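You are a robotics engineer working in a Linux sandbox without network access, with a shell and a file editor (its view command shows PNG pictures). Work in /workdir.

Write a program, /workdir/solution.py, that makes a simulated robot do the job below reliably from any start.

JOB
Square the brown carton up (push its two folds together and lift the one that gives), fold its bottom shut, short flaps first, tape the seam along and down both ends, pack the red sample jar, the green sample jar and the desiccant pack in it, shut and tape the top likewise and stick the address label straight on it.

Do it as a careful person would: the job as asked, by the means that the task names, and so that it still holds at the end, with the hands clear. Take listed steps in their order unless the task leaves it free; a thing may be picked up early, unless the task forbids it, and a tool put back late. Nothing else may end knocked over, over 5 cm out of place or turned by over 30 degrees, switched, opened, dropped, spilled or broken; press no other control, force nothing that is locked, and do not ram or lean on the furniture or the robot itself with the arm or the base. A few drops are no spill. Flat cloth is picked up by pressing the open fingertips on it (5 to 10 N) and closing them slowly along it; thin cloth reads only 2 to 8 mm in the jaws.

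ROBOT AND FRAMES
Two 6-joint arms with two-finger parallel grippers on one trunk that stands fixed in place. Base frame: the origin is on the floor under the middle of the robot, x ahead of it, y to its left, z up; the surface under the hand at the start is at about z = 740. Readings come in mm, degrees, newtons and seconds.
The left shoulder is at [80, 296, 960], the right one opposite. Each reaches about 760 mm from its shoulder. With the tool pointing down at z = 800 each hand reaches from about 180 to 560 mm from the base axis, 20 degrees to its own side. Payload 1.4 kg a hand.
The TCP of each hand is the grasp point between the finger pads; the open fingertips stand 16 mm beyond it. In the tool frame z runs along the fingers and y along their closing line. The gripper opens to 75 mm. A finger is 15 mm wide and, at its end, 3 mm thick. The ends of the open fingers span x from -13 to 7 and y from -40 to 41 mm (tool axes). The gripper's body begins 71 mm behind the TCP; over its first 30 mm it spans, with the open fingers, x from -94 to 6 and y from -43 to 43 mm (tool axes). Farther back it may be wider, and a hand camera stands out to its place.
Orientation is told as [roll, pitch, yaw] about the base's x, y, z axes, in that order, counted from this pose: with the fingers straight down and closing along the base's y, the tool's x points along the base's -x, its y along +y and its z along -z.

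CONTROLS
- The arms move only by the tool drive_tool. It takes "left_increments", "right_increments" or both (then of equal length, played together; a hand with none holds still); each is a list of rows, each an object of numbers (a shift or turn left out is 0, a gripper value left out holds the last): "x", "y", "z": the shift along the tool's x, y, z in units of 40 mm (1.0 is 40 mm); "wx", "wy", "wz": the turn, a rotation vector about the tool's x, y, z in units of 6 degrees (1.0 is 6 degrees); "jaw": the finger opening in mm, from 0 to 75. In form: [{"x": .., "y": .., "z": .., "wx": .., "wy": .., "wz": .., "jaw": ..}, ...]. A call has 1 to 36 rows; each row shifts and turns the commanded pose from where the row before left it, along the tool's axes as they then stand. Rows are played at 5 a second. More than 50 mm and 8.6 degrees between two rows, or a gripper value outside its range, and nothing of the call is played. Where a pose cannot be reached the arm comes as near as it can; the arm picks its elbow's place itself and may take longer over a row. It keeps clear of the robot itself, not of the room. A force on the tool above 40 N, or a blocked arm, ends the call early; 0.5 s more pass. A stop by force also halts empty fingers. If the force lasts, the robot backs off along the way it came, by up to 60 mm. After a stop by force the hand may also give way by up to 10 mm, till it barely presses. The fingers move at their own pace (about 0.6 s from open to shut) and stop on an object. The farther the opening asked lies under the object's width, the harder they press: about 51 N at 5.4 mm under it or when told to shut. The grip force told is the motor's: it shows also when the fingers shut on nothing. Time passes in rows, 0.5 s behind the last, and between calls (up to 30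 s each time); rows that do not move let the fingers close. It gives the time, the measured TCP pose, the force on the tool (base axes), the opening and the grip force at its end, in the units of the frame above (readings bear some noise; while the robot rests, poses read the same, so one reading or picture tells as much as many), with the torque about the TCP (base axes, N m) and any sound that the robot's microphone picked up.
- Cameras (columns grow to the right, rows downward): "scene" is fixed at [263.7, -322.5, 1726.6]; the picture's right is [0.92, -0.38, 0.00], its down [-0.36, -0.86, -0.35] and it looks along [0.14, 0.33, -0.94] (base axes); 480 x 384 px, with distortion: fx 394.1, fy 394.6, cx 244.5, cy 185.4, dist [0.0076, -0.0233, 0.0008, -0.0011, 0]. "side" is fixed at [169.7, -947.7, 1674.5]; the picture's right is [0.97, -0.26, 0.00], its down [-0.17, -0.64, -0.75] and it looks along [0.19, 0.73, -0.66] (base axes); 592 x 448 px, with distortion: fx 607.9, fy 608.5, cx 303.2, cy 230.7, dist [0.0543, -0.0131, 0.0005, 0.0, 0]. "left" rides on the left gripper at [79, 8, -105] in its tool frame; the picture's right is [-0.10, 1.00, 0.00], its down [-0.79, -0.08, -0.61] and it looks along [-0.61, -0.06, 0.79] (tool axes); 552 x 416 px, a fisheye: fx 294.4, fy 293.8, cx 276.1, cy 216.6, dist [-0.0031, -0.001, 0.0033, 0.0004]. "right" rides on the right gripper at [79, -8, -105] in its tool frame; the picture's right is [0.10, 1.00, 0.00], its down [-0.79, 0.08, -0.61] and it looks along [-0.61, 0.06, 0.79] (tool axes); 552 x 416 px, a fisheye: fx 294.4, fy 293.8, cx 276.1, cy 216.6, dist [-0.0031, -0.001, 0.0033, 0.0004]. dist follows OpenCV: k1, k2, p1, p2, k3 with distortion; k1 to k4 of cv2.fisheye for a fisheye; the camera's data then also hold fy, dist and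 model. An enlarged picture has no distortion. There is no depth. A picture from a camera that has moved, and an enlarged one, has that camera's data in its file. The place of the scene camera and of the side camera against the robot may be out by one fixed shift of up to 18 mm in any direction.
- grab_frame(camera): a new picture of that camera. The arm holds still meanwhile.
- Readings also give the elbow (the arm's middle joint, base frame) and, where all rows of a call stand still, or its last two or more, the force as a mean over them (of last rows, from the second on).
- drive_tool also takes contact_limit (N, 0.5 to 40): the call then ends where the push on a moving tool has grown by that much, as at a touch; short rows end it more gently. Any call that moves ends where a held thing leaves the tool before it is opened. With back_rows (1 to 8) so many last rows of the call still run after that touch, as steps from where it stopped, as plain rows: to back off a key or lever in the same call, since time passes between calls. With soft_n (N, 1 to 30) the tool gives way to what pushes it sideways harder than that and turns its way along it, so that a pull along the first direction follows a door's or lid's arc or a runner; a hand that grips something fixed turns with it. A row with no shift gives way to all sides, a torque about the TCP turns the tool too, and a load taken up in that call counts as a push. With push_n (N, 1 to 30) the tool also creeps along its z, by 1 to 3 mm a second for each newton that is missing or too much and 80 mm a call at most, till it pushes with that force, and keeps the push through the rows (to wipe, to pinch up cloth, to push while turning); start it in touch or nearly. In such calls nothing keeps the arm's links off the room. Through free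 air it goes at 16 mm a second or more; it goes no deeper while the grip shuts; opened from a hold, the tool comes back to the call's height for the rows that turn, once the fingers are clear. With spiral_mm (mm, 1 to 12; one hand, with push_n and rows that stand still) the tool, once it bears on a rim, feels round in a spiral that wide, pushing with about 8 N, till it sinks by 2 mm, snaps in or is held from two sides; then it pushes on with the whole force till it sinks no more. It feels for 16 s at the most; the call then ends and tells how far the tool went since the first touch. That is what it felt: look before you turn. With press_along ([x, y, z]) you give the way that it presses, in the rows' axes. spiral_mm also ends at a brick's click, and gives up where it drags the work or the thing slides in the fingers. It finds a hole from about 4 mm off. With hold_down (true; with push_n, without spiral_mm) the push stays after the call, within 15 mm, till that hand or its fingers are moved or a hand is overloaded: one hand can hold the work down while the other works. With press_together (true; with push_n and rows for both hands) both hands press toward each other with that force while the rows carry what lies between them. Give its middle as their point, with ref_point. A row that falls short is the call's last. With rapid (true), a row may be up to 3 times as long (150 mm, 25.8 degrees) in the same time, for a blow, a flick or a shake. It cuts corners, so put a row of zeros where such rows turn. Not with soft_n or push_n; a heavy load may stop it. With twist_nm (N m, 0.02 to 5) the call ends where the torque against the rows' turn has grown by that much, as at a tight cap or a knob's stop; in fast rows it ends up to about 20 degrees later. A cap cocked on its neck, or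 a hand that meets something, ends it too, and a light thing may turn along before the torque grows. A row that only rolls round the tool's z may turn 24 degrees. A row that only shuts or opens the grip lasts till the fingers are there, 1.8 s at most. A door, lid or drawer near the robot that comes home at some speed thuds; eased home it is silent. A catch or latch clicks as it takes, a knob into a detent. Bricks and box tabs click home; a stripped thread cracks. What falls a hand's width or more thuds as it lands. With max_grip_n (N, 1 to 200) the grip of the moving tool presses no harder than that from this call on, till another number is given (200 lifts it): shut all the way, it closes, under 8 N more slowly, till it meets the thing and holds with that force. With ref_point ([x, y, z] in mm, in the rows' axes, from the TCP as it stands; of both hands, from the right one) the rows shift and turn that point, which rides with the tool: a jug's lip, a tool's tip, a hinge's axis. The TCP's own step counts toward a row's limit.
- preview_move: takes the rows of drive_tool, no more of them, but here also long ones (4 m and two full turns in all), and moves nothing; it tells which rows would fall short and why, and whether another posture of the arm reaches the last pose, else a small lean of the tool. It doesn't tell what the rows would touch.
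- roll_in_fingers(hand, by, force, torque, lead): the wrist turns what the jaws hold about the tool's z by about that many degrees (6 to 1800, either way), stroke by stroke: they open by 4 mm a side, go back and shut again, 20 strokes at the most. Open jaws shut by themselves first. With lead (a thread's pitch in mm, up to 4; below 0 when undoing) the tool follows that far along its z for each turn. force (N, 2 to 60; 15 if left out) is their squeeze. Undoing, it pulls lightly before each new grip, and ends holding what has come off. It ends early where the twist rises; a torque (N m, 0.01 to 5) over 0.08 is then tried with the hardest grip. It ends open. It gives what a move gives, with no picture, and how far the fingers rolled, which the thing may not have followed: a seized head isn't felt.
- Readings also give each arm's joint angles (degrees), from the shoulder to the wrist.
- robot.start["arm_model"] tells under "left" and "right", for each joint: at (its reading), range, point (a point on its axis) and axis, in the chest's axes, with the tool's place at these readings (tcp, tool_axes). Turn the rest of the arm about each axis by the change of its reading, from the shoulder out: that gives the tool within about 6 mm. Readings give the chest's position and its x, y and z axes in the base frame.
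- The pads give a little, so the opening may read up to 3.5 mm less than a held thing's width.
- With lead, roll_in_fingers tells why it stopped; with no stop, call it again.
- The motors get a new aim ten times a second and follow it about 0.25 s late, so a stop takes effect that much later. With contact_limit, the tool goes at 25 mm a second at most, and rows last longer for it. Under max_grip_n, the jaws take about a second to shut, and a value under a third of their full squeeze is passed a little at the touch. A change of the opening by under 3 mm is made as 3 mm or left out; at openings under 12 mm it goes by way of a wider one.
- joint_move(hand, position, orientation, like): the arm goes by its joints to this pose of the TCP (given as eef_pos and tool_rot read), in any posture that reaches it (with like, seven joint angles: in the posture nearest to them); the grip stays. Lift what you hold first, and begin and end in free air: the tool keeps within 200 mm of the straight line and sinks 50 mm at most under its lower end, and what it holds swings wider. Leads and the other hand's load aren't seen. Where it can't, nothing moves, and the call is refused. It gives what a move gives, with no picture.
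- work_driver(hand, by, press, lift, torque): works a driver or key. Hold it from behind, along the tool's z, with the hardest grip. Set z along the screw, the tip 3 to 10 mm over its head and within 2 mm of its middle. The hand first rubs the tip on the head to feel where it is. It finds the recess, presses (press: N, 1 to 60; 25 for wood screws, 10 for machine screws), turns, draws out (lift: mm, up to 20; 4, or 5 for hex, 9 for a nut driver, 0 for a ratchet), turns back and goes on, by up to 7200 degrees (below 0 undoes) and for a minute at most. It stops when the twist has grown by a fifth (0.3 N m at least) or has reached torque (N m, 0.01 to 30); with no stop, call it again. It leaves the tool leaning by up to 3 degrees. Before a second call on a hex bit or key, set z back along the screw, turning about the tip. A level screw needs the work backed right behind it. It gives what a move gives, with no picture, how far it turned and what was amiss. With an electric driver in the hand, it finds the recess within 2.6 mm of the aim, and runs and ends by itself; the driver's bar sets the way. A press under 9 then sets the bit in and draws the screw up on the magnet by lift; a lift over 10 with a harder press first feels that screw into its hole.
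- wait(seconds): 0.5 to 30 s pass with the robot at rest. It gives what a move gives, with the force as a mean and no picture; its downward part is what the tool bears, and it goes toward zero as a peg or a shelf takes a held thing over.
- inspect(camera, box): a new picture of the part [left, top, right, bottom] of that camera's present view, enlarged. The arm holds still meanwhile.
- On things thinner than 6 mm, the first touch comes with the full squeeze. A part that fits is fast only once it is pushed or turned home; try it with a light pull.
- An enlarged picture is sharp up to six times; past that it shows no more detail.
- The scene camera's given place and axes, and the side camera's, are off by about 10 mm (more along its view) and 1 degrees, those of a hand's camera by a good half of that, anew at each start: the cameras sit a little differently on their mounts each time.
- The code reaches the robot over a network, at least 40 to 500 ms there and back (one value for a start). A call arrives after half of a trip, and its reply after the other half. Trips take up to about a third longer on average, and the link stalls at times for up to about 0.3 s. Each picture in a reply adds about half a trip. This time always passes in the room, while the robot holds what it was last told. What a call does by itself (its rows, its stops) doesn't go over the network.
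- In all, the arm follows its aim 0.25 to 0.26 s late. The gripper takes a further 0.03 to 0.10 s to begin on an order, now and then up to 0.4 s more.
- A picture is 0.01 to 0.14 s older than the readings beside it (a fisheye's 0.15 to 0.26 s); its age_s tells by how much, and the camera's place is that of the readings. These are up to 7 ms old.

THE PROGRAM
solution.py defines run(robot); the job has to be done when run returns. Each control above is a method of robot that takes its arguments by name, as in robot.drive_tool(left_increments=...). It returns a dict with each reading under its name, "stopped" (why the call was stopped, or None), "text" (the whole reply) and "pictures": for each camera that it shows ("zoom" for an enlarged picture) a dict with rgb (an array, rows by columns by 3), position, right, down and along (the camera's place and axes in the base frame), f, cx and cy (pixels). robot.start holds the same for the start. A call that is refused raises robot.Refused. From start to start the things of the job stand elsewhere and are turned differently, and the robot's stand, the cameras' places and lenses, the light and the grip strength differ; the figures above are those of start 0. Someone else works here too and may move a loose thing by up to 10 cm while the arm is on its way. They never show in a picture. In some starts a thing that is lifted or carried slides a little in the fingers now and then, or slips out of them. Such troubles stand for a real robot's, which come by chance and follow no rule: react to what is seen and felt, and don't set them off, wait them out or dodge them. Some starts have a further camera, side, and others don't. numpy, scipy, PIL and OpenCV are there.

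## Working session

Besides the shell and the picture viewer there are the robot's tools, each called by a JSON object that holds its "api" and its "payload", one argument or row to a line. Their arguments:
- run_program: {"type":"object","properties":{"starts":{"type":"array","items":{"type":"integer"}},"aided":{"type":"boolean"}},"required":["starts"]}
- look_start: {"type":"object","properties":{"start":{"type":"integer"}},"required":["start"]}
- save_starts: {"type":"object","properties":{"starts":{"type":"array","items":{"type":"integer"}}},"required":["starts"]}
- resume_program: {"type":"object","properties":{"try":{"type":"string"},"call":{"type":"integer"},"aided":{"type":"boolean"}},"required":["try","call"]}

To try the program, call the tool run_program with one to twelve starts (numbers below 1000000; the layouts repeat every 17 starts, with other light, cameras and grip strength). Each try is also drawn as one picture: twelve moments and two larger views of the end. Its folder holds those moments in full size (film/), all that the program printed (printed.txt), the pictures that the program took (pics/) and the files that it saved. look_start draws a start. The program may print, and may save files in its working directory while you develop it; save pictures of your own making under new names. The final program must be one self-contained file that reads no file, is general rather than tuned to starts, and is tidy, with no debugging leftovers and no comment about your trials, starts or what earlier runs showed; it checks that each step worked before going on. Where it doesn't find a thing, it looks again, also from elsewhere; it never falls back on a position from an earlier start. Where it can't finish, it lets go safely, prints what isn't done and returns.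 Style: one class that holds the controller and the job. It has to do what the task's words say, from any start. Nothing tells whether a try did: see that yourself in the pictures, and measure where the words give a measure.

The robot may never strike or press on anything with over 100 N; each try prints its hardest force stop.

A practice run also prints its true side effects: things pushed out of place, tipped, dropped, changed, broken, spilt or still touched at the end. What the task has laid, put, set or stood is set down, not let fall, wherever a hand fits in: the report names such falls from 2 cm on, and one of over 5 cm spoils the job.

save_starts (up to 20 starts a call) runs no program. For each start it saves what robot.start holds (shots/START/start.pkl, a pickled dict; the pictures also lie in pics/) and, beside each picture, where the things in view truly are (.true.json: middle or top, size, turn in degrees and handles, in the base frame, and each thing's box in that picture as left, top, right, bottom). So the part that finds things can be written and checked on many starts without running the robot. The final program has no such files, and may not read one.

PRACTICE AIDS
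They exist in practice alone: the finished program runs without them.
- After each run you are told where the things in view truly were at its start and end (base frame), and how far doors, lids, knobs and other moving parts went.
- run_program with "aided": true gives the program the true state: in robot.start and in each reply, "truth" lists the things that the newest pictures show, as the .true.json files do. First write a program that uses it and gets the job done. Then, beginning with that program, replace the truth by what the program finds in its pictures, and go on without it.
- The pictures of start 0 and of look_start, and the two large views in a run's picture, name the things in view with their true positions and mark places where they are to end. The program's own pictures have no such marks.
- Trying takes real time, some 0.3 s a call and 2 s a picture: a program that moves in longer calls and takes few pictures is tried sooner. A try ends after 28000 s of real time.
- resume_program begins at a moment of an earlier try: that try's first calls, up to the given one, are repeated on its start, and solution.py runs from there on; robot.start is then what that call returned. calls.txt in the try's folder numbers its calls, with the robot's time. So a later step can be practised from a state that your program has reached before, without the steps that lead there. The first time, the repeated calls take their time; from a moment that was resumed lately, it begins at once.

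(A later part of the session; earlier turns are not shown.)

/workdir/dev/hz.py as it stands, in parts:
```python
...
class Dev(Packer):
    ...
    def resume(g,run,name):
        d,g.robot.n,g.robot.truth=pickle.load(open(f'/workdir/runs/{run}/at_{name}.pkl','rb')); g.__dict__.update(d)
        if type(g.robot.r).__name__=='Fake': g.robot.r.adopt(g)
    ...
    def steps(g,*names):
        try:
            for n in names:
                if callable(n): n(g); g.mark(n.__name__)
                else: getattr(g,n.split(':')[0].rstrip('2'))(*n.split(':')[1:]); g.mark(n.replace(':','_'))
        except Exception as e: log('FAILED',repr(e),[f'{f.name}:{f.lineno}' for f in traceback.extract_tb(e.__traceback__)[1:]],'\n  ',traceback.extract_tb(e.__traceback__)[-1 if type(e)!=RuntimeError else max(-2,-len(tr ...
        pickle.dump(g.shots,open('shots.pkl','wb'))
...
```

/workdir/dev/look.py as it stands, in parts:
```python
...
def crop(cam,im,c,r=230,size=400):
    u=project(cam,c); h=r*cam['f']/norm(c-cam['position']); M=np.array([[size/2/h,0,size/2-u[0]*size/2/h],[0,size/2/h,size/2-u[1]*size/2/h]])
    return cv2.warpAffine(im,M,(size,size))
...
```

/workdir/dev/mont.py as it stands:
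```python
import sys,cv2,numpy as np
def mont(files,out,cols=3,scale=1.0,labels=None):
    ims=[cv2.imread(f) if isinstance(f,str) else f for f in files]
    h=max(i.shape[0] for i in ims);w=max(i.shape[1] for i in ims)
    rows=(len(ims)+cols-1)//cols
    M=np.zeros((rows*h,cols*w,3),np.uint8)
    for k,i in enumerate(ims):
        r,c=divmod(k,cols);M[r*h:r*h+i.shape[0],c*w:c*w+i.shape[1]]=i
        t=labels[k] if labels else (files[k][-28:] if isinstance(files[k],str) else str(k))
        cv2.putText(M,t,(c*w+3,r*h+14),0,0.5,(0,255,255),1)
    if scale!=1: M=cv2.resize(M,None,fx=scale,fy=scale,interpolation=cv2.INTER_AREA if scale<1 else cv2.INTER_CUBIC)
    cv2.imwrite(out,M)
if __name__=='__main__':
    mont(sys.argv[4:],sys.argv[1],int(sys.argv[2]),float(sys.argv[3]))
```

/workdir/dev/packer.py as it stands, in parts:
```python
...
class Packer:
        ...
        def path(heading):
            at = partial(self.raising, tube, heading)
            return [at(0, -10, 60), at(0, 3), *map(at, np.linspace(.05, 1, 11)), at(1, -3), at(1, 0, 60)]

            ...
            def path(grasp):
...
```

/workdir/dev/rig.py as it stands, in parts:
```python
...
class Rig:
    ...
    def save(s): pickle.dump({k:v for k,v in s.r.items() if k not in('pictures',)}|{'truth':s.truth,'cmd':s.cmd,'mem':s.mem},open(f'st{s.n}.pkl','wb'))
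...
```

```bash
cd /workdir && cat src/e_close.py src/f_fill.py src/z_tail.py
```

```text
    # ---- folding the flaps

    def facing(self, heading):
        """Describe the standing carton from the end that lies nearest to a heading."""
        if abs(wrap(self.carton[2] - heading)) > 90:
            self.carton[2] += 180
            self.carton[4:] = np.roll(self.carton[4:], 2)
        self.carton[2] = heading + wrap(self.carton[2] - heading)
        return self.carton[:3].copy()

    def on_flap(self, place, side, angle, along=98, pitch=80, force=0, up=0, back=0, radius=55):
        """A hand that pinches a long flap at some angle; with a force it folds the flap and holds the carton down."""
        bend, (c, s) = rx(side * angle), cs(self.carton[3])
        point = vec(-80 * c * side, 80 * s * side, HINGE[self.stance] + up) + bend @ (along, CARD / 2 * side, radius)
        torque = side * (.5 - .055 * force * cs(angle)[1]) * (force > 0) * EX
        return local(place, point, bend @ aim(180, pitch), -force * EZ, (0, 0, back), torque)

    def bring_home(self, heading):
        """Slide and turn the standing carton to the working spot by one of its long flaps."""
        for _ in range(4):
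            now, goal = self.facing(heading), vec(*self.home, heading)
            if norm((now - goal) * (.7, 1, 2.5)) < 27:
                return
            self.make_room()
            goal = now + (goal - now) / max(1, abs(goal[2] - now[2]) / 70)

            def path(grasp):
                hand, side, turn, along, pitch = grasp
                angle = self.carton[5 + side]

                def at(share, up, back=0):
                    return self.on_flap(now + (goal - now) * share + (0, 0, turn), side * round(cs(turn)[0]), angle,
                                        along, pitch, 0, up, back)

                return {hand: [at(0, 30, 45), at(0, 0), *(at(f, 4) for f in np.linspace(0, 1, 6)), at(1, -2), at(1, 30, 45)]}

            grasps = product((RIGHT, LEFT), (-1, 1), (0, 180), (0, 40, -40, 90), (20, 35, 50, 65))
            (hand, path), = path(self.choose(sorted(grasps, key=lambda g: abs(g[3])), path)).items()
            self.approach({hand: path[0]}, 60)
            self.move({hand: path[1]})
            self.pinch_card(hand)
            self.expect(goal)
            self.move({hand: path[2:-1]}, hold=1)
            self.grip(hand, 50)
            self.move({hand: path[-1]})
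            self.locate()
        raise RuntimeError('the carton does not get to the working spot')

    def fold_pair(self, place, flaps, hinge, reach, torque, end, postures):
        """Overbend the flaps to the left and right of a place, both at once so that the carton does not slide.
        One that is ahead is pressed nearer to its hinge and harder."""
        rest = dict(zip(HANDS, self.carton[flaps]))
        first = min(rest.values())

        def tip(hand, change, angle, off=4, share=0):
            lead = max(min(rest[hand], 60) - angle, 0)
            (c, s), side, radius = cs(angle + lead), SIDE[hand], reach - lead / 3.5
            point = (0, side * (hinge[0] - radius * s + off * c), HINGE[self.stance] + hinge[1] + radius * c + off * s)
            axes = aim(*vec(*postures[hand]) + (side * change[0], change[1] - max(angle - 70, 0) / 5, 0))
            return local(place, point, axes, vec(0, -side * c, -s) * share * torque / radius)

        def tips(change):
            moments = [(first, 40), (first, 10), (first, 4, .3),
                       *((angle, 4, min(1, .3 + (angle - first) / 10)) for angle in np.linspace(first + 3, end, 15)),
                       (end - 20, 4), (end - 40, 10), (end - 50, 45)]
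            return {hand: [tip(hand, change, *moment) for moment in moments] for hand in HANDS}

        paths = tips(self.choose(product((0, 15, 30), (0, -7, -14)), tips, opening=0))
        self.approach({hand: path[0] for hand, path in paths.items()}, 0)
        self.move({hand: path[1:-3] for hand, path in paths.items()}, step=8, hold=2)
        self.carton[flaps] = end * .55
        self.expect()
        self.move({hand: path[-3:] for hand, path in paths.items()})
        self.locate()

    def fold_short(self):
        if self.carton[[5, 7]].min() < 62:
            self.bring_home(90)
            self.fold_pair(self.facing(90) - (0, 0, 90), [5, 7], (116, -3), 62, 330, 124,
                           {LEFT: (-90, 52, 0), RIGHT: (90, 52, 0)})
            require(self.carton[[5, 7]].min() > 62, 'the short flaps do not stay in')

    def roll_flap(self, flap, rest):
        """Pinch a long flap and fold it as far as it takes to get onto the short ones."""
        self.move({LEFT: flap(rest)})
        self.pinch_card(LEFT)
        self.move({LEFT: [flap(angle, force=5) for angle in np.linspace(rest, 35, 4)]}, step=8, turn=4)
        require(self.miss(LEFT) < 18, 'a long flap has jammed')

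    def overbend(self, flap):
        self.move({LEFT: [flap(55, force=5), flap(77, force=5)]}, step=8, turn=5, hold=1)
        self.move({LEFT: [flap(60, force=2), flap(40)]}, step=8, turn=5)

    def fold_far(self):
        """Overbend the far long flap, while the right hand's open fingers keep the short ones down."""
        if self.carton[[4, 6]].max() > 22:
            return
        self.bring_home(90)
        place, rest = self.facing(90), self.carton[4]
        flap = partial(self.on_flap, place, -1)

        def wedge(height, pitch, y, force=0):
            return local(place, (0, y, HINGE[self.stance] + height), aim(-90, pitch), -force * EZ)

        self.approach({LEFT: flap(rest, 160, up=15), RIGHT: wedge(110, 20, 30)}, {LEFT: 50, RIGHT: 75})
        self.move({RIGHT: [wedge(60, 8, 45), wedge(30, 4, 55), wedge(-28, 4, 55, 6)]}, step=12)
        self.roll_flap(flap, rest)
        self.move({LEFT: [flap(angle, force=5) for angle in (37, 42, 50)],
                   RIGHT: [wedge(10, 6, 55), wedge(55, 10, 50), wedge(110, 20, 35)]}, turn=5)
        self.park(RIGHT)
        self.overbend(flap)
        self.expect(flaps=(40, 85, self.carton[6], 85))
        self.grip(LEFT, 30)
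        self.move({LEFT: flap(40, 160, up=15)}, step=20)
        self.locate()
        require(self.carton[4] > 22, 'the far flap does not stay in')

    def fold_near(self):
        """Overbend the near long flap, and turn the carton by it for taping."""
        if self.carton[[4, 6]].min() > 22:
            return
        self.bring_home(90)
        place, goal = self.facing(90), vec(*self.home, TAPING + 180)
        (far, rest), flap = self.carton[[4, 6]], partial(self.on_flap, place, 1)
        require(far > 22, 'the far flap is open')
        self.approach({LEFT: flap(rest, 160, up=15)}, 50)
        self.roll_flap(flap, rest)
        self.overbend(flap)
        self.expect(goal, flaps=(far, 85, 40, 85))
        flap = partial(self.on_flap, goal, 1, 40)
        self.move({LEFT: [*(self.on_flap(at, 1, 40, up=8) for at in np.linspace(place, goal, 6)), flap(up=-2)]}, turn=5)
        self.grip(LEFT, 24)
        self.move({LEFT: flap(115, radius=105)}, step=20)
        self.locate()
        require(self.carton[[4, 6]].min() > 22, 'the long flaps do not stay in')

    def press_long(self):
        """Press both long flaps right down, so that they come to rest within one hand's span."""
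        self.bring_home(TAPING)
        self.fold_pair(self.facing(TAPING), [6, 4], (81, 0), 58, 600, 90, {LEFT: (-45, 62, -30), RIGHT: (90, 58, 50)})
        require(self.carton[[4, 6]].min() > 40, 'the long flaps spring back too far')

    # ---- taping

    @staticmethod
    def wielding(grasp, roller, axes, force=(0, 0, 0), weight=4.3):
        """The right hand on the gun, whose roller is to be at a point and press with a force."""
        shift, turn = grasp
        torque = np.cross(axes @ (BALANCE - ROLLER) / 1000, weight * EZ)
        return way(roller, axes @ turn, force + weight * EZ, (ROLLER - shift) @ turn, torque)

    def on_gun(self, grasp, place, up=0, weight=0):
        return self.wielding(grasp, spot(place, ROLLER + (29 + up) * EZ), rz(place[2]), weight=weight)

    def gun_room(self, grasp, place):
        return self.room({RIGHT: [self.on_gun(grasp, place, up) for up in (0, 85)]}, ('gun',), 62)

    def take_gun(self, grasp):
        place = self.place['gun']
        self.transit(RIGHT, self.on_gun(grasp, place, 85), jaw=62)
        self.confirm('gun', RIGHT)
        self.move({RIGHT: self.on_gun(grasp, place)}, step=10, hold=1)
        self.grip(RIGHT, 0)
        require(17 < self.width(RIGHT) < 27, 'the gun is not in the fingers')
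        del self.things['gun']
        pitch = rotvec(rz(-place[2]) @ self.pose(RIGHT)[1] @ grasp[1].T)[1]
        self.grasp, self.load[RIGHT] = (grasp[0], ry(pitch) @ grasp[1]), (GUN - grasp[0]) @ grasp[1]

    def sight_gun(self, lifted):
        """See how the gun sits in the fingers: lying, how deep; lifted, how far it has rocked."""
        camera, (shift, turn) = self.view(self.shoot(RIGHT)), self.grasp
        position, axes = self.pose(RIGHT, camera['joints'])

        def grasp(x):
            return shift + x * (1, 1, not lifted), ry(x[2] * lifted) @ turn

        def score(x):
            shift, turn = grasp(x)
            return self.overlap(camera, [(hue, position + (points - 29 * EZ - shift) @ turn @ axes.T) for hue, points in ROLL])

        x = climb(score, (0, 0, 0), (6, 3, 5))[0]
        self.grasp = grasp(x)
        require(norm(x) < 15, 'the gun has slid in the fingers')

    def lay_gun(self, place):
        self.move({RIGHT: [self.on_gun(self.grasp, place, 12, 4.3), self.on_gun(self.grasp, place)]}, step=8, turn=4, hold=1)
        self.release(RIGHT, 62)
        self.note('gun', place)
        self.move({RIGHT: self.on_gun(self.grasp, place, 85)})

    def shift_gun(self, goal):
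        self.take_gun(FORWARD)
        self.move({RIGHT: [self.on_gun(self.grasp, place, 15, 4.3) for place in (self.place['gun'], goal)]}, step=10, turn=4)
        self.lay_gun(goal)
        self.look_for('gun')

    def ready_gun(self, zone, grasps):
        """See that the gun lies clear of a zone, and so that it can be taken by some grasps."""
        def fits(place, margin):
            return (self.clearance(joined([zone, self.things['placard']]), self.bounds('gun', place)) > 2 * margin
                    and min(self.gun_room(grasp, place) for grasp in grasps) > margin)

        if fits(self.place['gun'], 3):
            return
        now = self.place['gun']
        places = [vec(x, now[1] + y, heading) for x in np.arange(max(self.near_edge - 10, 280), 500, 20)
                  for y in range(-160, 121, 20) for heading in (-5, 10, 25, 35, 45)]
        places.sort(key=lambda place: norm(spot(place, BALANCE) - spot(now, BALANCE)) + abs(place[2] - 30))
        goal = next((place for margin in (10, 5) for place in places if fits(place, margin)), None)
        require(goal is not None, 'there is no place for the gun')
        self.shift_gun(goal)

    def tape(self):
        """Hold the long flaps shut and run the gun up the far end, along the seam and down the near end."""
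        self.look_for('gun')
        self.ready_gun(self.make_room(), (FORWARD, REVERSED))
        place, top = self.facing(TAPING), HINGE[self.stance] + CARD
        turn = rz(place[2])

        def roller(x, z, lean, push=0, weight=0):
            return self.wielding(self.grasp, spot(place, (x, 0, top + z)), turn @ rx(90) @ rz(lean - 90), turn @ (push, 0, -weight))

        def rolling():
            return (self.point(RIGHT, (ROLLER - self.grasp[0]) @ self.grasp[1]) - spot(place, top * EZ)) @ turn

        def astride(x, y, z, force=0):
            return local(place, (x, y, top + z), aim(0, 32), -force * EZ)

        def amid(z, force=0):
            return local(place, (-15, 4, top + z), aim(-60, 52 + z / 8, -60), -force * EZ)

        self.approach({LEFT: astride(-75, 0, 100)}, 75)
        self.move({LEFT: [astride(-75, 0, 50 * (1 - f), 14 * f) for f in np.linspace(0, 1, 6)]}, step=10)
        self.move({LEFT: [astride(-75, 0, 0, force) for force in (22, 22, 14)]}, step=10, jaw=45)
        self.expect(flaps=[90] * 4)
        self.take_gun(REVERSED)
        self.sight_gun(False)
        self.move({RIGHT: self.on_gun(self.grasp, self.place['gun'], 90, 4.3)}, step=12)
        self.transit(RIGHT, roller(165, -50, 8), step=25)
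        self.sight_gun(True)
        self.move({RIGHT: [roller(131, -50, 8), roller(131, -50, 8, -5)]}, step=6, hold=2)
        self.move({RIGHT: [roller(131, -30, 8, -6), roller(131, -8, 8, -6)]}, step=6)
        self.move({RIGHT: [roller(131, -8, 8), roller(135, 36, 8), roller(102, 36, 12)]}, step=8, hold=1)
        self.move({RIGHT: [roller(102, 12, 12), roller(102, 12, 12, 0, 8)]}, step=6, hold=1)
        self.probe()
        require(abs(rolling()[2] - 12) < 10, 'the roller is not on top')
        self.move({RIGHT: roller(45, 12, 15, 0, 10)}, step=6)
        self.move({LEFT: [astride(-75, 0, 0), astride(-85, 0, 30), astride(-140, 60, 60)]}, step=12)
        self.park(LEFT)
        self.move({RIGHT: [roller(-20, 12, 20, 0, 9), roller(-85, 12, 25, 0, 9), roller(-112, 12, 35, 0, 8)]}, step=7, hold=1)
        top += rolling()[2] - 12
        self.move({RIGHT: [roller(-106, 14, 35), roller(-112, 26, 42), roller(-146, 22, 50), roller(-146, -16, 55)]}, step=6)
        self.transit(LEFT, amid(30), jaw=0)
        self.move({LEFT: [amid(0), amid(0, 12)]}, step=8)
        self.probe()
        self.move({RIGHT: [roller(-131, -16, 55), roller(-131, -16, 55, 5.5)]}, step=6, hold=1)
        self.probe()
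        self.move({RIGHT: roller(-131, -55, 58, 5.5)}, step=6, hold=1)
        self.probe()
        self.move({RIGHT: roller(-131, -55, 36, 5)}, step=6, turn=4)
        self.probe()
        self.move({RIGHT: [roller(-131, -55, 36), roller(-170, -55, 45)]}, step=10)
        self.probe()
        self.move({LEFT: [amid(0), amid(30)]})
        self.park(LEFT)
        self.move({RIGHT: roller(-170, 100, 25)}, step=10)
        self.transit(RIGHT, self.on_gun(self.grasp, self.place['gun'], 90, 4.3), step=25)
        self.lay_gun(self.place['gun'])
        self.locate()

    # ---- turning over

    def turn_over(self):
        """Squeeze the long walls between the fingertips and roll the carton onto its taped end, a quarter at a time."""
        if self.stance == UPRIGHT:
            return
        start, goal = self.facing(TAPING), vec(*self.home, TAPING)

        def squeeze(place, angle, height, force=10, out=0):
            return {LEFT: local(place, (0, 83.4 + out, height), aim(-50, 72, -75), -force * EY),
                    RIGHT: local(place, (0, -83.4 - out, height), ry(237 + angle) @ rx(90) @ DOWN @ ry(24), force * EY,
                                 (-7, 0, 16))}

        def quarter(start, low, wide):
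            self.move(both(squeeze(start, 0, low, 0, -1), squeeze(start, 0, low)), step=6, hold=2)
            self.probe()
            require(max(self.miss(hand) for hand in HANDS) < 20, 'the carton is not between the fingers')
            self.move(both(*(squeeze(start + (goal - start) * angle / 90, angle, vec(low, wide) @ cs(angle) + 18)
                             for angle in range(0, 91, 10))), step=12, turn=4)
            self.probe()
            self.move(both(squeeze(goal, 90, wide - 3), squeeze(goal, 90, wide - 1, 0), squeeze(goal, 90, wide, 0, 25)), step=8)

        self.approach(squeeze(start, 0, 111, 0, 35), {LEFT: 0, RIGHT: 60})
        quarter(start, 111, 118.4)
        self.rival, self.stance = (INVERTED, self.carton.copy()), UPRIGHT
        self.expect(goal, 90, np.zeros(4))
        self.move(squeeze(goal, 0, 118.4, 0, 25))
        quarter(goal, 118.4, 74)
        self.locate()
        require(self.stance == UPRIGHT, 'the carton is not turned over')

    def probe(self):
        pass

    # ---- the goods

    def look_for(self, name):
        """Find a thing again, from above where it was and then from further off."""
        last = self.place[name]
        hand = RIGHT if name == 'gun' or last[1] < -40 else LEFT
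        middle = spot(last, (100 * (name == 'gun'), 0, 0))
        self.park(OTHER[hand])
        for shift, height in (((0, 0, 0), 290), ((0, 0, 0), 380), ((-60, -60, 0), 330), ((-60, 80, 0), 330)):
            place = self.find(name, self.look_from_above(hand, middle + shift, height), last)
            if place is not None:
                return self.note(name, place)
        self.park(hand)
        place = self.find(name, self.view(self.shoot('scene')))
        require(place is not None, f'the {name} is lost')
        self.note(name, place)

    def confirm(self, name, hand):
        """Make sure, from the waiting hand, that a thing has not been moved."""
        seen = self.find(name, self.view(self.shoot(hand)), self.place[name])
        if seen is not None and norm((seen - self.place[name])[:2]) > 12:
            self.note(name, seen)
            raise RuntimeError(f'the {name} has been moved')

    def release(self, hand, opening):
        self.grip(hand, opening, max_grip_n=200)
        self.load[hand] = np.zeros((0, 3))

    @staticmethod
    def holding(name, place, pitch, up=0):
        """A hand on one of the goods; the place's heading is the hand's."""
        return local(place, up * EZ + ((-17, 0, 19) if name == 'pack' else (0, 0, 30)), aim(0, pitch), at=(-4, 0, 2))

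    def grasp_at(self, name, place, hand, pitch):
        """The place with the heading from which a hand best gets at one of the goods there, or None."""
        headings = (place[2], wrap(place[2] + 180)) if name == 'pack' else (0, -30, 30, -60, 60, -90, 90, 45, 120)
        return self.best([vec(*place[:2], heading) for heading in headings],
                         lambda option: {hand: [self.holding(name, option, pitch, up) for up in (0, 70)]},
                         least=2, without=(name,), opening=68)

    def carry(self, name, hand, pitch, pick, drop, floor=0, hover=70):
        self.park(OTHER[hand])
        self.transit(hand, self.holding(name, pick, pitch, 70), jaw=70)
        self.confirm(name, hand)
        self.move({hand: self.holding(name, pick, pitch)}, step=10, hold=1)
        self.grip(hand, 0, max_grip_n=30)
        require(36 < self.width(hand) < 56, f'the {name} is not in the fingers')
        position, axes = self.target[hand][:2]
        self.load[hand] = (corners(self.things.pop(name))[0] - position) @ axes
        self.move({hand: self.holding(name, pick, pitch, 70)})
        self.transit(hand, self.holding(name, drop, pitch, hover), step=25)
        self.move({hand: [self.holding(name, drop, pitch, floor + up) for up in (25, 0)]}, step=10, hold=1)
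        require(self.width(hand) > 36, f'the {name} has slipped')
        self.release(hand, self.width(hand) + 14)
        self.note(name, drop)
        self.move({hand: self.holding(name, drop, pitch, hover)})

    def put_aside(self, name, zone):
        """Move one of the goods to a free spot beside a zone, if it can be to one from which it can be packed."""
        now, reach = self.place[name], 20 * (name == 'pack')
        others = joined(boxes for other, boxes in self.things.items() if other != name)
        spots = np.array(list(product(np.arange(max(self.near_edge + 40, 280), 620, 20),
                                      np.arange(-440, self.place['label'][1] + 200, 20), [TABLE + 20])))
        spots = spots[(distance(spots, zone) > 42 + reach) & (distance(spots, others) > 62 + reach)]
        spots = spots[np.argsort(norm(spots[:, :2] - now[:2]) + 2 * norm(spots[:, :2] - (330, -30)))]
        picks = [(hand, pitch, self.grasp_at(name, now, hand, pitch)) for hand in HANDS for pitch in (10, 25, 40, 48)]
        picks = [pick for pick in picks if pick[2] is not None]
        for handy, at, heading in product((True, False), spots[::2], (60, 30, 90, 0) if name == 'pack' else [0]):
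            place = vec(*at[:2], heading)
            if not handy or self.grasp_at(name, place, RIGHT, SLOTS[name][2]) is not None:
                for hand, pitch, pick in picks:
                    drop = self.grasp_at(name, place, hand, pitch)
                    if drop is not None:
                        return self.carry(name, hand, pitch, pick, drop)
        raise RuntimeError(f'there is no free spot for the {name}')

    def pack(self, name):
        """Set one of the goods into the carton; one that lies too far off is first brought nearer."""
        heading, ahead, pitch = SLOTS[name]
        for _ in range(3):
            self.bring_home(heading)
            self.look_for(name)
            pick = self.grasp_at(name, self.place[name], RIGHT, pitch)
            if pick is not None:
                self.carry(name, RIGHT, pitch, pick, moved(self.facing(heading), ahead, 0), 2 * CARD, 195)
                self.packed.append(name)
                del self.things[name]
                return self.locate()
            self.put_aside(name, self.make_room())
        raise RuntimeError(f'the {name} cannot be brought into the carton')

def run(robot):
    with warnings.catch_warnings():
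        warnings.simplefilter('ignore')
        Packer(robot).work()
```

```bash
cd /workdir && cat dev/hz.py dev/dry.py dev/lab.py dev/go.sh dev/build.sh dev/ed.py dev/fake.py
```

```text
"practice harness around packer.Packer: logs, saved states, truth"
import pickle, builtins, copy, sys, traceback, time, os, warnings
import numpy as np
from packer import *
warnings.simplefilter('ignore'); np.set_printoptions(precision=1,suppress=True,linewidth=220)
def log(*a):
    with open('log.txt','a') as f: builtins.print(*a,file=f)
class Link:
    def __init__(s,robot): s.r=robot; s.start=robot.start; s.Refused=robot.Refused; s.n=0; s.truth={}; s.seen=[]; s.absorb(robot.start); s.t=0
    def absorb(s,r):
        if r.get('truth'): s.seen=[t['name'] for t in r['truth']]; s.truth.update({t['name'].replace('brown carton ','').replace('brown ',''):t|{'n':s.n} for t in r['truth']})
    def __getattr__(s,k):
        def f(**a):
            r=getattr(s.r,k)(**a); s.n+=1; s.absorb(r); s.t=r.get('time_s',s.t); x=r.get('text','')
            if 'out of reach' in x: log(f'#{s.n} SHORT',' | '.join(l for l in x.split('\n') if 'out of reach' in l)[:400])
            if r.get('stopped'): log(f'#{s.n} STOP',r['stopped'][:150])
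            for w in('sound','heard','microphone'):
                if w in x.lower(): log(f'#{s.n} SOUND',[l for l in x.split('\n') if w in l.lower()][0][:120]); break
            return r
        return f
class Dev(Packer):
    def __init__(g,robot): super().__init__(Link(robot)); g.shots=[]
    def mark(g,name,quiet=False):
        d={k:v for k,v in g.__dict__.items() if k not in('robot','shots','clouds','loud')}; d['reading']={k:v for k,v in g.reading.items() if k!='pictures'}
        pickle.dump((d,g.robot.n,g.robot.truth),open(f'at_{name}.pkl','wb')); quiet or log(f'== {name} call {g.robot.n} t={g.robot.t}')
    def resume(g,run,name):
        d,g.robot.n,g.robot.truth=pickle.load(open(f'/workdir/runs/{run}/at_{name}.pkl','rb')); g.__dict__.update(d)
        if type(g.robot.r).__name__=='Fake': g.robot.r.adopt(g)
    def parked(g,n):
        g.command=dict(PARKED); g.resync_targets(); g.robot.n=n; g.reading=g.robot.start
    def shoot(g,*a,**k):
        p=super().shoot(*a,**k); g.shots.append((g.robot.n,{k:v for k,v in p.items() if k not in('light','warm','hues','evidence')},copy.deepcopy(g.robot.truth))); return p
    def T(g,n): return g.robot.truth.get(n)
    def mine(g,x):
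        "a true place in the program's frame"
        true,pl=g.gauge; return moved(pl,*((vec(*x[:2],TABLE)-spot(true,(0,0,0)))@rz(true[2]))[:2],x[2]-true[2])
    def calibrate(g):
        super().calibrate(); t=g.T('carton')
        if t: g.gauge=moved((*t['centre'][:2],t['yaw']),80,0,90),g.carton[:3].copy(); log('gauge',g.gauge[1]-g.gauge[0])
    def angs(g,tag='',fresh=True):
        if not g.robot.truth: return
        if fresh: g.robot.grab_frame(camera='scene')
        o=[''.join(w[0] for w in n.split())+'='+str(round(t['now'])) for n,t in sorted(g.robot.truth.items()) if 'now' in t and t['n']>=g.robot.n-2*(not fresh) and n not in('back wall','left wall') and (abs(t['now'])>3.5)]
        a,b,c=g.T('left wall'),g.T('right wall'),g.T('carton'); m=''
        if a and b and hasattr(g,'gauge'): m=(vec(*a['centre'])+b['centre'])/2; m=f"{g.mine((*m[:2],c['yaw']))} z={m[2]:.0f} tilt={c['tilt']}"+'?'*(min(a['n'],b['n'],c['n'])<g.robot.n-2)
        log(f'#{g.robot.n}',tag,*o,m)
    def locate(g,*a,**k):
        try: super().locate(*a,**k)
        finally: g.angs(f'seen {g.carton.round().astype(int)} |',False); g.mark(str(g.robot.n),True)
    def measure(g,cams):
        pickle.dump((g.stance,g.carton.copy(),g.rival),open(f'prior_{g.robot.n}.pkl','wb')); g.shares=super().measure(cams)
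    def peek(g,cam='side',at=None,r=220):
        if type(g.robot.r).__name__=='Fake': return
        if cam in HANDS or at is None: g.robot.grab_frame(camera=cam); return
        cam=cam if cam in g.given else 'scene'; g.mount.setdefault(cam,np.zeros(6)); Packer.shoot(g,cam,vec(*at),r)
    def st(g,h,tag=''):
        p,R=g.pose(h); t=g.target[h]; log(f"#{g.robot.n} {tag} {h[0]} tip={g.point(h)} e={p-t[0]} er={rotvec(R@t[1].T)} F={vec(*g.reading[h+'_ft_force'])} w={g.width(h)}")
    def steps(g,*names):
        try:
            for n in names:
                if callable(n): n(g); g.mark(n.__name__)
                else: getattr(g,n.split(':')[0].rstrip('2'))(*n.split(':')[1:]); g.mark(n.replace(':','_'))
        except Exception as e: log('FAILED',repr(e),[f'{f.name}:{f.lineno}' for f in traceback.extract_tb(e.__traceback__)[1:]],'\n  ',traceback.extract_tb(e.__traceback__)[-1 if type(e)!=RuntimeError else max(-2,-len(traceback.extract_tb(e.__traceback__)))].line); g.mark('failed')
        pickle.dump(g.shots,open('shots.pkl','wb'))
    loud=False
    def move(g,paths,**k):
        try: super().move(paths,**k)
        finally:
            if g.loud:
                f=sys._getframe(1); g.angs(f'{f.f_code.co_name}:{f.f_lineno}',g.loud>1) if g.loud>1 else 0
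                for h in paths: g.st(h,f'{f.f_code.co_name}:{f.f_lineno}')
    def probe(g,tag=''):
        if type(g.robot.r).__name__=='Fake': return
        f=sys._getframe(1); g.peek('side',spot(g.carton,(0,0,HINGE[g.stance]+40)),230); g.angs(f'probe {f.f_code.co_name}:{f.f_lineno}',False)
        for h in HANDS:
            if norm(g.command[h]-PARKED[h])>1: g.st(h)
        if g.grasp is not None and len(g.load[RIGHT]):
            at=(ROLLER-g.grasp[0])@g.grasp[1]; o=spot(g.carton,(0,0,HINGE[g.stance]+CARD)); C=rz(g.carton[2]); mine=[(g.point(RIGHT,(p-g.grasp[0])@g.grasp[1])-o)@C for p in(ROLLER,vec(93.5,18.2,0),vec(0,0,0))]
            log('   roller,centre,handle',*mine,'z axis',g.pose(RIGHT)[1]@g.grasp[1].T@EZ@C)
            t,a,b,c=g.T('blue tape gun'),g.T('left wall'),g.T('right wall'),g.T('carton')
            if t and t['n']>=g.robot.n-1:
                m=(vec(*a['centre'])+b['centre'])/2; m[2]=o[2]; C=rz(-35+wrap(c['yaw']+35,180))
                log('   TRUE centre,handle',*[(vec(*x)-m)@C for x in(t['centre'],*t.get('handles',[]))],'tilt',t['tilt'],'yaw',t['yaw'],c['yaw'])
    def sight_gun(g,lifted):
        a=g.grasp
        try: super().sight_gun(lifted)
        finally: log('   sight',lifted,g.grasp[0],rotvec(g.grasp[1]@REVERSED[1].T),'was',a[0],rotvec(a[1]@REVERSED[1].T))
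"python3 dry.py STARTS : runs solution.py on the kinematic stand-in, believing what is expected"
import sys,os,glob,json,importlib; sys.path[:0]=['/workdir/dev','/workdir']; os.makedirs('/tmp/dry',exist_ok=True); os.chdir('/tmp/dry')
import hz,packer
from hz import *
from fake import Fake
def layout(s):
    l={}
    for f in glob.glob(f'/workdir/shots/{s}/**/*.true.json',recursive=True):
        d=json.load(open(f)); l.update({t['name']:t for t in(d if isinstance(d,list) else d['things'])})
    P=lambda n,d=0:vec(*l[n]['centre'][:2],wrap(l[n]['yaw']+d)); a,b=(vec(*l['brown carton '+n]['centre']) for n in('left wall','back wall')) if 'brown carton' not in l else (0,0)
    flat=moved(P('brown carton'),80,0,90) if 'brown carton' in l else moved((*a[:2],np.degrees(np.arctan2(*(a-b)[1::-1]))-90),0,-115)
    G=pickle.load(open('/workdir/dev/guns.pkl','rb'))
    return flat,dict(label=P('address label',90),red=P('red sample jar'),green=P('green sample jar'),pack=P('desiccant pack'),gun=G.get(s,vec(flat[0]-65,flat[1]-369,10)))
AP=int(os.environ.get('AP',12))
class Dry(Dev):
    S=0
    def calibrate(g):
        g.park(); g.carton=np.r_[layout(g.S)[0],2,0,0,0,0]; g.note_placard(g.carton)
    def survey(g):
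        for n,p in layout(g.S)[1].items(): g.note(n,p)
        g.surveyed()
    def shoot(g,n,*a): return {'name':n}
    def view(g,p): return p
    def find(g,name,camera,near=None): return g.place[name]
    def locate(g,*a,**k): g.park(); g.rival=None; g.expect()
    def glance(g,*a): pass
    def angs(g,*a,**k): pass
    def st(g,*a): pass
    def mark(g,name,quiet=False):
        if name in('failed','tape2','label') or os.environ.get('V'): hz.log(f'== {name} call {g.robot.n} t={g.robot.t} cpu={time.process_time()-g.t0:.0f}')
    def move(g,paths,**k):
        def off(h,w): return norm(forward(h,g.solve(h,w)[0])[0]-forward(h,g.solve(h,(*w[:2],np.zeros(6)))[0])[0])
        for h,p in paths.items():
            o=[off(h,w) for w in (p if isinstance(p,list) else [p])]; f=sys._getframe(1)
            if max(o)-off(h,g.target[h])>85 or o[-1]>102: hz.log('  OFFSET',f.f_code.co_name,f.f_lineno,h,round(off(h,g.target[h])),round(max(o)),round(o[-1]))
        Packer.move(g,paths,**k)
    def point(g,h,at=TIP): t=g.target[h]; return t[0]+t[1]@at
    def miss(g,h): return 0
    def width(g,h): return g.fakew
    def pinch_card(g,h): g.grip(h,0)
    def carry(g,*a): g.fakew=48; hz.log(' carry',*a[:5]); super().carry(*a)
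    def take_gun(g,gr): g.fakew=22; super().take_gun(gr)
    def shift_gun(g,p): hz.log(' gun',g.place['gun'],p); super().shift_gun(p)
    def probe(g): pass
    def sight_gun(g,l): pass
    def play(g,paths,jaw=None):
        worst={}
        N=len(next(iter(paths.values()))); names=[n for n in g.things if n!='carton']
        if sys._getframe(1).f_code.co_name=='move':
            for i in range(0,N,2):
                B={h:g.body(h,q=(paths[h][i] if h in paths else g.command[h])-yielding(h,g.command[h],g.target[h][2])[1]) for h in HANDS}
                C=[g.body(h,q=paths[h][i] if h in paths else g.command[h]) for h in HANDS]
                for k,v in [('hla'[u]+'hla'[w],min(cdist(a[u],b[w]).min(initial=999) for a,b in(B.values(),C))-(7,-5,66)[u]-(7,-5,66)[w]-AP) for u in range(3) for w in range(3)]+[(h[0]+':'+n,v) for h in paths for n,v in zip(['self']+names,g.gaps(B[h],[g.things[n] for n in names])[1:])]: worst[k]=min(worst.get(k,99),round(v))
            f=sys._getframe(3); worst={k:v+AP*(':' not in k) for k,v in worst.items() if v<4 and not(f.f_code.co_name in('carry','take_gun','lay_gun') and k[2:] in(f.f_locals.get('name','gun'),))}
            if worst: hz.log('  tight',f.f_code.co_name,f.f_lineno,worst)
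        super().play(paths,jaw)
    def drag(g,p): hz.log(' drag',g.carton[:3],p); super().drag(p)
    def grip(g,h,w,**k): super().grip(h,w,**k)
if __name__=='__main__':
    hz.Dev=Dry; hz.log=lambda *a:print(*a); import solution
    for s in(range(17) if sys.argv[1]=='all' else map(int,sys.argv[1].split(','))):
        print('-- start',s,flush=True); Dry.S=s; Dry.t0=time.process_time(); solution.run(Fake(pickle.load(open(f'/workdir/shots/{s}/start.pkl','rb'))))
import sys; sys.path.insert(0,'/workdir/dev')
from dry import *
import hz; hz.log=print
def mk(s=0):
    Dry.S=s; Dry.t0=0; g=Dry(Fake(pickle.load(open(f'/workdir/shots/{s}/start.pkl','rb')))); g.calibrate(); g.survey(); return g
def mg(g,h,W): return ' '.join(f'{g.solve(h,w)[1]:3.0f}' for w in W)
def lim(g,h,w):
    q,m=g.solve(h,w); return f'{m:.0f}:{q.round().astype(int)}'
#!/bin/bash
# go.sh [n last pictures] [cols] [scale] [run glob]: log and montage of the last run
cd /workdir; rm -f /tmp/m.png; d=$(ls -d runs/${4:-*} | tail -1); echo $d; sed 's/array//g; s/  */ /g' $d/log.txt | cut -c1-${W:-210} | tail -${L:-60}
[ "${1:-0}" -gt 0 ] && python3 dev/mont.py /tmp/m.png ${2:-4} ${3:-0.7} $(ls $d/pics/*.png | grep -v "${X:-zzz}" | tail -$1); true
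#!/bin/bash
cd /workdir; cat src/[a-z]_*.py > dev/packer.py
import os; os.chdir('/workdir')
def sub(f,a,b,n=1):
    s=open(f).read(); assert s.count(a)>=1,(f,a); open(f,'w').write(s.replace(a,b) if n==0 else s.replace(a,b,n))
def between(f,a,b,new):
    s=open(f).read(); i=s.index(a); j=s.index(b,i) if b else len(s); open(f,'w').write(s[:i]+new+s[j:])
A,B,C,D,E,F='src/a_head.py','src/b_arm.py','src/c_see.py','src/d_erect.py','src/e_close.py','src/f_fill.py'
"kinematic stand-in for the robot: no pictures, things stay where the program believes them"
from packer import *
class Fake:
    class Refused(Exception): pass
    def __init__(s,start):
        s.start=dict(start); s.q={h:np.delete(vec(*start[h+'_joint angles']),2) for h in HANDS}; s.w={h:75. for h in HANDS}; s.t=0; s.path=[]
    def adopt(s,g): s.q=dict(g.command); s.w=dict(g.jaw)
    def reply(s):
        r={'stopped':None,'text':'','time_s':round(s.t)}
        for h in HANDS: r[h+'_joint angles']=np.insert(s.q[h],2,0).tolist(); r[h+'_grip_width']=s.w[h]; r[h+'_ft_force']=[0,0,0]
        return r
    def drive_tool(s,**a):
        n=0
        for h in HANDS:
            p,R=forward(h,s.q[h])[:2]
            for row in a.get(h+'_increments',[]):
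                d=vec(*[row.get(k,0) for k in'xyz'])*40; w=vec(*[row.get('w'+k,0) for k in'xyz'])*6
                assert norm(d)<=50 and norm(w)<=8.6,('row too long',d,w)
                p=p+R@d; R=R@turned(w); s.w[h]=row.get('jaw',s.w[h]); n=len(a[h+'_increments'])
            s.q[h]=inverse(h,p,R)[0]
        s.t+=.2*n+.7; return s.reply()
    def joint_move(s,**a): return s.reply()
    def grab_frame(s,**a): return s.reply()
    def wait(s,**a): return s.reply()
```

```bash
cd /workdir && ls runs/076_start0 runs/076_start0/film && python3 - <<'E'
from PIL import Image
a=Image.open('runs/076_start0/pics/297_left.png').crop((100,30,300,200)).resize((800,680),Image.LANCZOS)
b=Image.open('runs/076_start0/pics/298_right.png').crop((30,0,250,187)).resize((800,680),Image.LANCZOS)
m=Image.new('RGB',(1600,680)); m.paste(a,(0,0)); m.paste(b,(800,0)); m.save('/tmp/m.png')
E
```

```text
runs/076_start0:
at_247.pkl
at_tape.pkl
calls.txt
film
film.png
log.txt
pics
printed.txt
prior_247.pkl
shots.pkl
solution.py

runs/076_start0/film:
00_365s.png
01_388s.png
02_388s.png
03_409s.png
04_409s.png
05_437s.png
06_437s.png
07_460s.png
08_460s.png
09_486s.png
10_486s.png
11_487s.png
```

View /tmp/m.png

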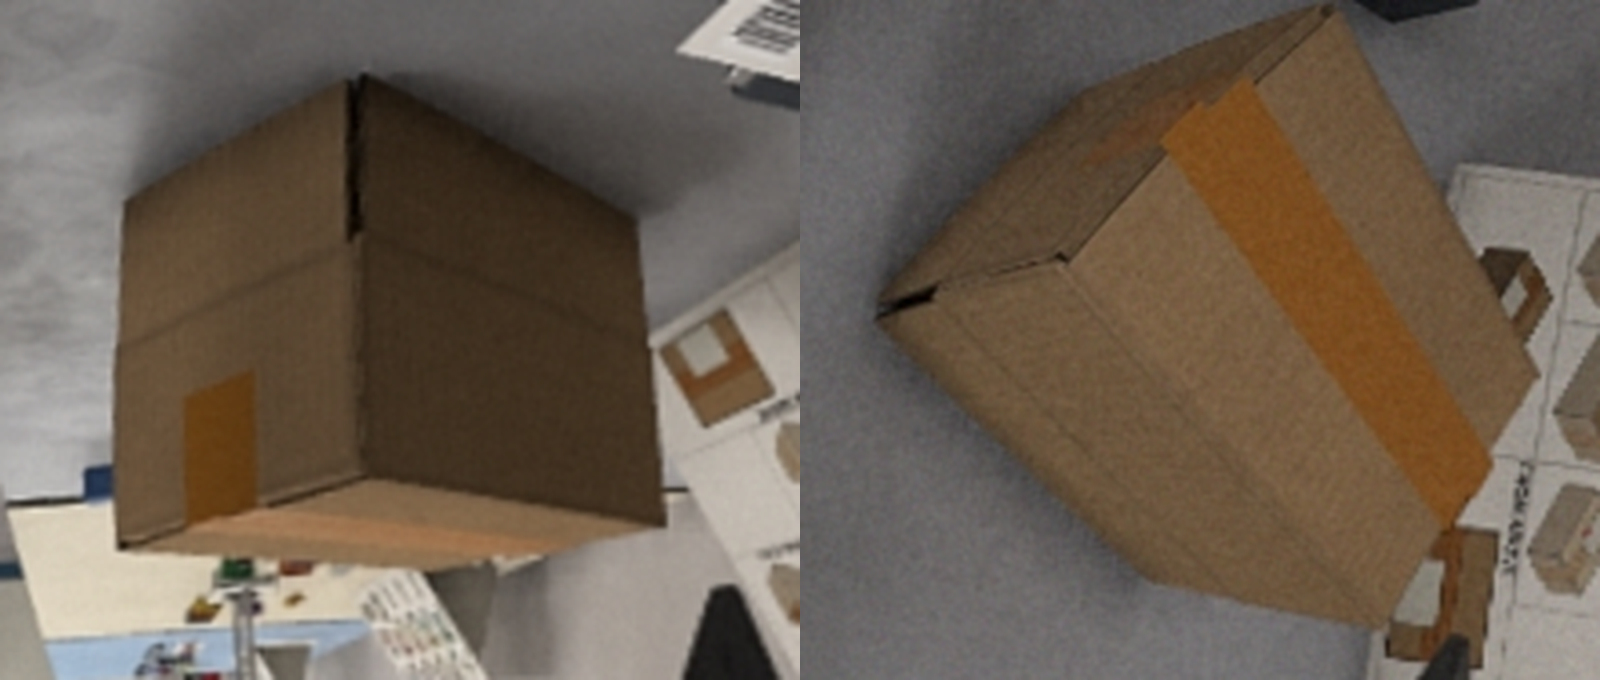

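```bash
cd /workdir
cat > dev/stub.sh <<'E'
#!/bin/bash
# stub.sh RUN MARK 'steps...' [loud]
cat > /workdir/solution.py <<X
import sys; sys.path.insert(0,'/workdir/dev')
from hz import *
def run(robot):
    g=Dev(robot); g.loud=${4:-0}
    $( [ "$1" != - ] && echo "g.resume('$1','$2')" )
    g.steps($3)
X
cd /workdir; bash dev/build.sh
E
chmod +x dev/stub.sh; dev/stub.sh 076_start0 tape "'turn_over'" 1; cat solution.py; python3 dev/dry.py 0
```

```text
import sys; sys.path.insert(0,'/workdir/dev')
from hz import *
def run(robot):
    g=Dev(robot); g.loud=1
    g.resume('076_start0','tape')
    g.steps('turn_over')
-- start 0
```

{"api": "resume_program", "payload": {
  "try": "076_start0",
  "call": 247,
  "aided": true
}}

```text
start 0: the program ran to its end; ended at 534 s after 20 calls; force stops 0; side effects: none; picture: runs/077_start0/film.png
truly, at the start (base frame, mm): brown carton middle [412.0, -70.0, 742.0], turned -90.0 degrees; red sample jar middle [300.0, 237.0, 760.0], turned 121.0 degrees; brown carton inside top [367.0, -70.0, 823.0], turned -90.0 degrees; green sample jar middle [424.0, 189.0, 760.0], turned -6.0 degrees; desiccant pack middle [430.0, 304.0, 752.0], turned -174.0 degrees; address label middle [527.0, 190.0, 815.0], turned -90.0 degrees; brown carton left bottom flap middle [325.0, -35.0, 748.0], turned to 0.0 degrees (shut 90.0, open 0.0); brown carton front bottom flap middle [321.0, -70.0, 742.0], turned to 0.0 degrees (shut 90.0, open 0.0); brown carton left wall middle [412.0, -35.0, 748.0], turned to 2.0 degrees (shut 90.0, open 0.0); brown carton back bottom flap middle [321.0, -230.0, 751.0], turned to 0.0 degrees (shut 90.0, open 0.0); brown carton right bottom flap middle [324.0, -265.0, 745.0], turned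 to -0.0 degrees (shut 90.0, open 0.0); brown carton back wall middle [412.0, -230.0, 751.0], turned to 178.0 degrees (shut 90.0, open 0.0); brown carton left top flap middle [499.0, -35.0, 748.0], turned to 0.0 degrees (shut 90.0, open 0.0); brown carton front top flap middle [503.0, -70.0, 742.0], turned to 0.0 degrees (shut 90.0, open 0.0); brown carton right wall middle [412.0, -265.0, 745.0], turned to 2.0 degrees (shut 90.0, open 0.0); brown carton back top flap middle [503.0, -230.0, 751.0], turned to 0.0 degrees (shut 90.0, open 0.0)
truly, at the end (base frame, mm): brown carton middle [414.0, -193.0, 871.0], turned -35.0 degrees; red sample jar middle [300.0, 237.0, 760.0], turned 121.0 degrees; brown carton inside top [461.0, -125.0, 916.0], turned -35.0 degrees; green sample jar middle [424.0, 189.0, 760.0], turned -6.0 degrees; desiccant pack middle [430.0, 304.0, 752.0], turned -174.0 degrees; address label middle [527.0, 190.0, 815.0], turned -90.0 degrees; brown carton front bottom flap middle [437.0, -159.0, 922.0], turned to 90.1 degrees (shut 90.0, open 0.0); label feeder middle [553.0, 190.0, 777.0], turned -90.0 degrees; brown carton left bottom flap middle [400.0, -85.0, 918.0], turned to 89.8 degrees (shut 90.0, open 0.0); brown carton back bottom flap middle [489.0, -95.0, 922.0], turned to 90.1 degrees (shut 90.0, open 0.0); brown carton left wall middle [367.0, -60.0, 871.0], turned to 88.0 degrees (shut 90.0, open 0.0); brown carton right bottom flap middle [526.0, -169.0, 918.0], turned to 89.8 degrees (shut 90.0, open 0.0); brown carton back wall middle [512.0, -61.0, 871.0], turned to 92.0 degrees (shut 90.0, open 0.0); brown carton right wall middle [559.0, -193.0, 871.0], turned to 88.0 degrees (shut 90.0, open 0.0); brown carton front top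 flap middle [414.0, -192.0, 780.0], turned to 0.3 degrees (shut 90.0, open 0.0); brown carton left top flap middle [367.0, -60.0, 784.0], turned to 0.0 degrees (shut 90.0, open 0.0)
truly, parts that move: brown carton left bottom flap turns from 90 (shut) to 0 (open) degrees: 0 at the start, 0 to 90 on the way, 89.8 at the end; brown carton front bottom flap turns from 90 (shut) to 0 (open) degrees: 0 at the start, 0 to 90.3 on the way, 90.1 at the end; brown carton left wall turns from 90 (shut) to 0 (open) degrees: 2 at the start, 2 to 88.8 on the way, 88 at the end; brown carton back bottom flap turns from 90 (shut) to 0 (open) degrees: 0 at the start, 0 to 90.3 on the way, 90.1 at the end; brown carton right bottom flap turns from 90 (shut) to 0 (open) degrees: -0 at the start, -0 to 90 on the way, 89.8 at the end; brown carton back wall turns from 90 (shut) to 0 (open) degrees: 178 at the start, 91.2 to 178 on the way, 92 at the end; brown carton left top flap turns from 90 (shut) to 0 (open) degrees: 0 at the start, 0 to 0 on the way, 0 at the end; brown carton front top flap turns from 90 (shut) to 0 (open) degrees: 0 at the start, -1.5 to 1 on the way, 0.3 at the end
```

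```bash
cd /workdir && L=60 W=150 bash dev/go.sh 11 4 0.6
```

```text
runs/077_start0
#252 quarter:1488 l tip=[500.8 -60.9 850.8] e=[ 2.1 0.7 -0.3] er=[-0.3 -0.4 0.3] F=[ 4.4 9.2 -1.2] w=0.0
#252 quarter:1488 r tip=[ 409. -207.6 845.7] e=[-3.5 -1.2 -2.2] er=[-0.1 0.3 -0. ] F=[-5.9 -8.6 -0.5] w=58.9
#253 probe quarter:1489 bbf=90 fbf=90 lbf=90 rbf=90 rw=88 [ 453.3 -131.8 -31.4] z=871 tilt=90
#253 l tip=[500.8 -60.9 850.8] e=[ 2.1 0.7 -0.3] er=[-0.3 -0.4 0.3] F=[ 4.4 9.2 -1.2] w=0.0
#253 r tip=[ 409. -207.6 845.7] e=[-3.5 -1.2 -2.2] er=[-0.1 0.3 -0. ] F=[-5.9 -8.6 -0.5] w=58.9
#254 quarter:1491 l tip=[505.2 -59.2 879.4] e=[2.2 2.4 3.1] er=[ 0.3 -0. 0.9] F=[-3.1 10.8 1.5] w=0.0
#254 quarter:1491 r tip=[ 409.2 -200.8 901.3] e=[ 5.4 -3. 25.5] er=[ 3.9 -3.8 -0.2] F=[-7.1 -2.3 7.1] w=58.4
#255 probe quarter:1493 bbf=90 fbf=90 lbf=90 rbf=90 rw=88 [ 454.3 -128.3 -29.4] z=871 tilt=90
#255 l tip=[505.2 -59.2 879.4] e=[2.2 2.4 3.1] er=[ 0.3 -0. 0.9] F=[-3.1 10.8 1.5] w=0.0
#255 r tip=[ 409.2 -200.8 901.3] e=[ 5.4 -3. 25.5] er=[ 3.9 -3.8 -0.2] F=[-7.1 -2.3 7.1] w=58.4
#256 quarter:1494 l tip=[517.8 -42.1 862.8] e=[ 0.5 -1. 4.3] er=[ 0.1 -0.7 0.3] F=[-0.4 -0.5 0.6] w=0.0
#256 quarter:1494 r tip=[ 387. -217.3 859.7] e=[-2.3 1.1 3.1] er=[ 0.4 -0.3 0.5] F=[-2.1 2.1 1.1] w=61.2
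#257 turn_over:1500 l tip=[517.4 -42.1 862. ] e=[ 0.1 -0.9 3.5] er=[ 0.1 -0.6 0.2] F=[-3.9 -0.1 1.2] w=0.0
#257 turn_over:1500 r tip=[ 393.8 -221.7 858.3] e=[ 0.3 -0.5 2.9] er=[ 0.3 -0.1 0.3] F=[ 0.7 -0.1 3.4] w=61.2
#258 quarter:1488 l tip=[503.5 -59.5 853. ] e=[ 0.6 2.2 -5.4] er=[-0.1 0.2 0.4] F=[ 9.6 7.7 -1.1] w=0.0
#258 quarter:1488 r tip=[ 403.8 -202.7 852.7] e=[-4.1 -1.9 -2.5] er=[-0.1 0.4 -0. ] F=[-6. -8.1 -0.2] w=61.2
#259 probe quarter:1489 bbf=90 fbf=90 lbf=90 rbf=90 rw=88 [ 452.8 -128.8 -34.4] z=871 tilt=90
#259 l tip=[503.5 -59.5 853. ] e=[ 0.6 2.2 -5.4] er=[-0.1 0.2 0.4] F=[ 9.6 7.7 -1.1] w=0.0
#259 r tip=[ 403.8 -202.7 852.7] e=[-4.1 -1.9 -2.5] er=[-0.1 0.4 -0. ] F=[-6. -8.1 -0.2] w=61.2
#260 quarter:1491 l tip=[511.6 -63.8 879.5] e=[ 9. -1.7 45.8] er=[-4.8 -5.4 -1.8] F=[3.6 9.5 6.2] w=0.0
#260 quarter:1491 r tip=[ 404.3 -200.2 851. ] e=[ 0.4 -2.4 20.1] er=[ 3. -1.2 -0.2] F=[-8.2 -5.1 6.3] w=60.8
#261 probe quarter:1493 bbf=90 fbf=90 lbf=90 rbf=90 rw=88 [ 456.8 -129.8 -35.4] z=871 tilt=90
#261 l tip=[511.6 -63.8 879.5] e=[ 9. -1.7 45.8] er=[-4.8 -5.4 -1.8] F=[3.6 9.5 6.2] w=0.0
#261 r tip=[ 404.3 -200.2 851. ] e=[ 0.4 -2.4 20.1] er=[ 3. -1.2 -0.2] F=[-8.2 -5.1 6.3] w=60.8
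#262 quarter:1494 l tip=[517.6 -43.1 818. ] e=[ 0.2 -1.9 3.9] er=[-0.1 -0.7 0.5] F=[-5.3 0.8 1.3] w=0.0
#262 quarter:1494 r tip=[ 387.5 -217.8 815.2] e=[-1.8 0.6 3. ] er=[ 0.3 -0.5 0.1] F=[-1.6 2.5 1.8] w=61.2
#267 seen [ 458 -132 -35 93 28 81 76 92] | bbf=90 fbf=90 lbf=90 rbf=90 rw=88 [ 455.8 -130.3 -35.4] z=871 tilt=90
FAILED RuntimeError('the carton is not turned over') ['turn_over:1503', 'require:49'] 
 require(self.stance == UPRIGHT, 'the carton is not turned over')
== failed call 267 t=533.1
```

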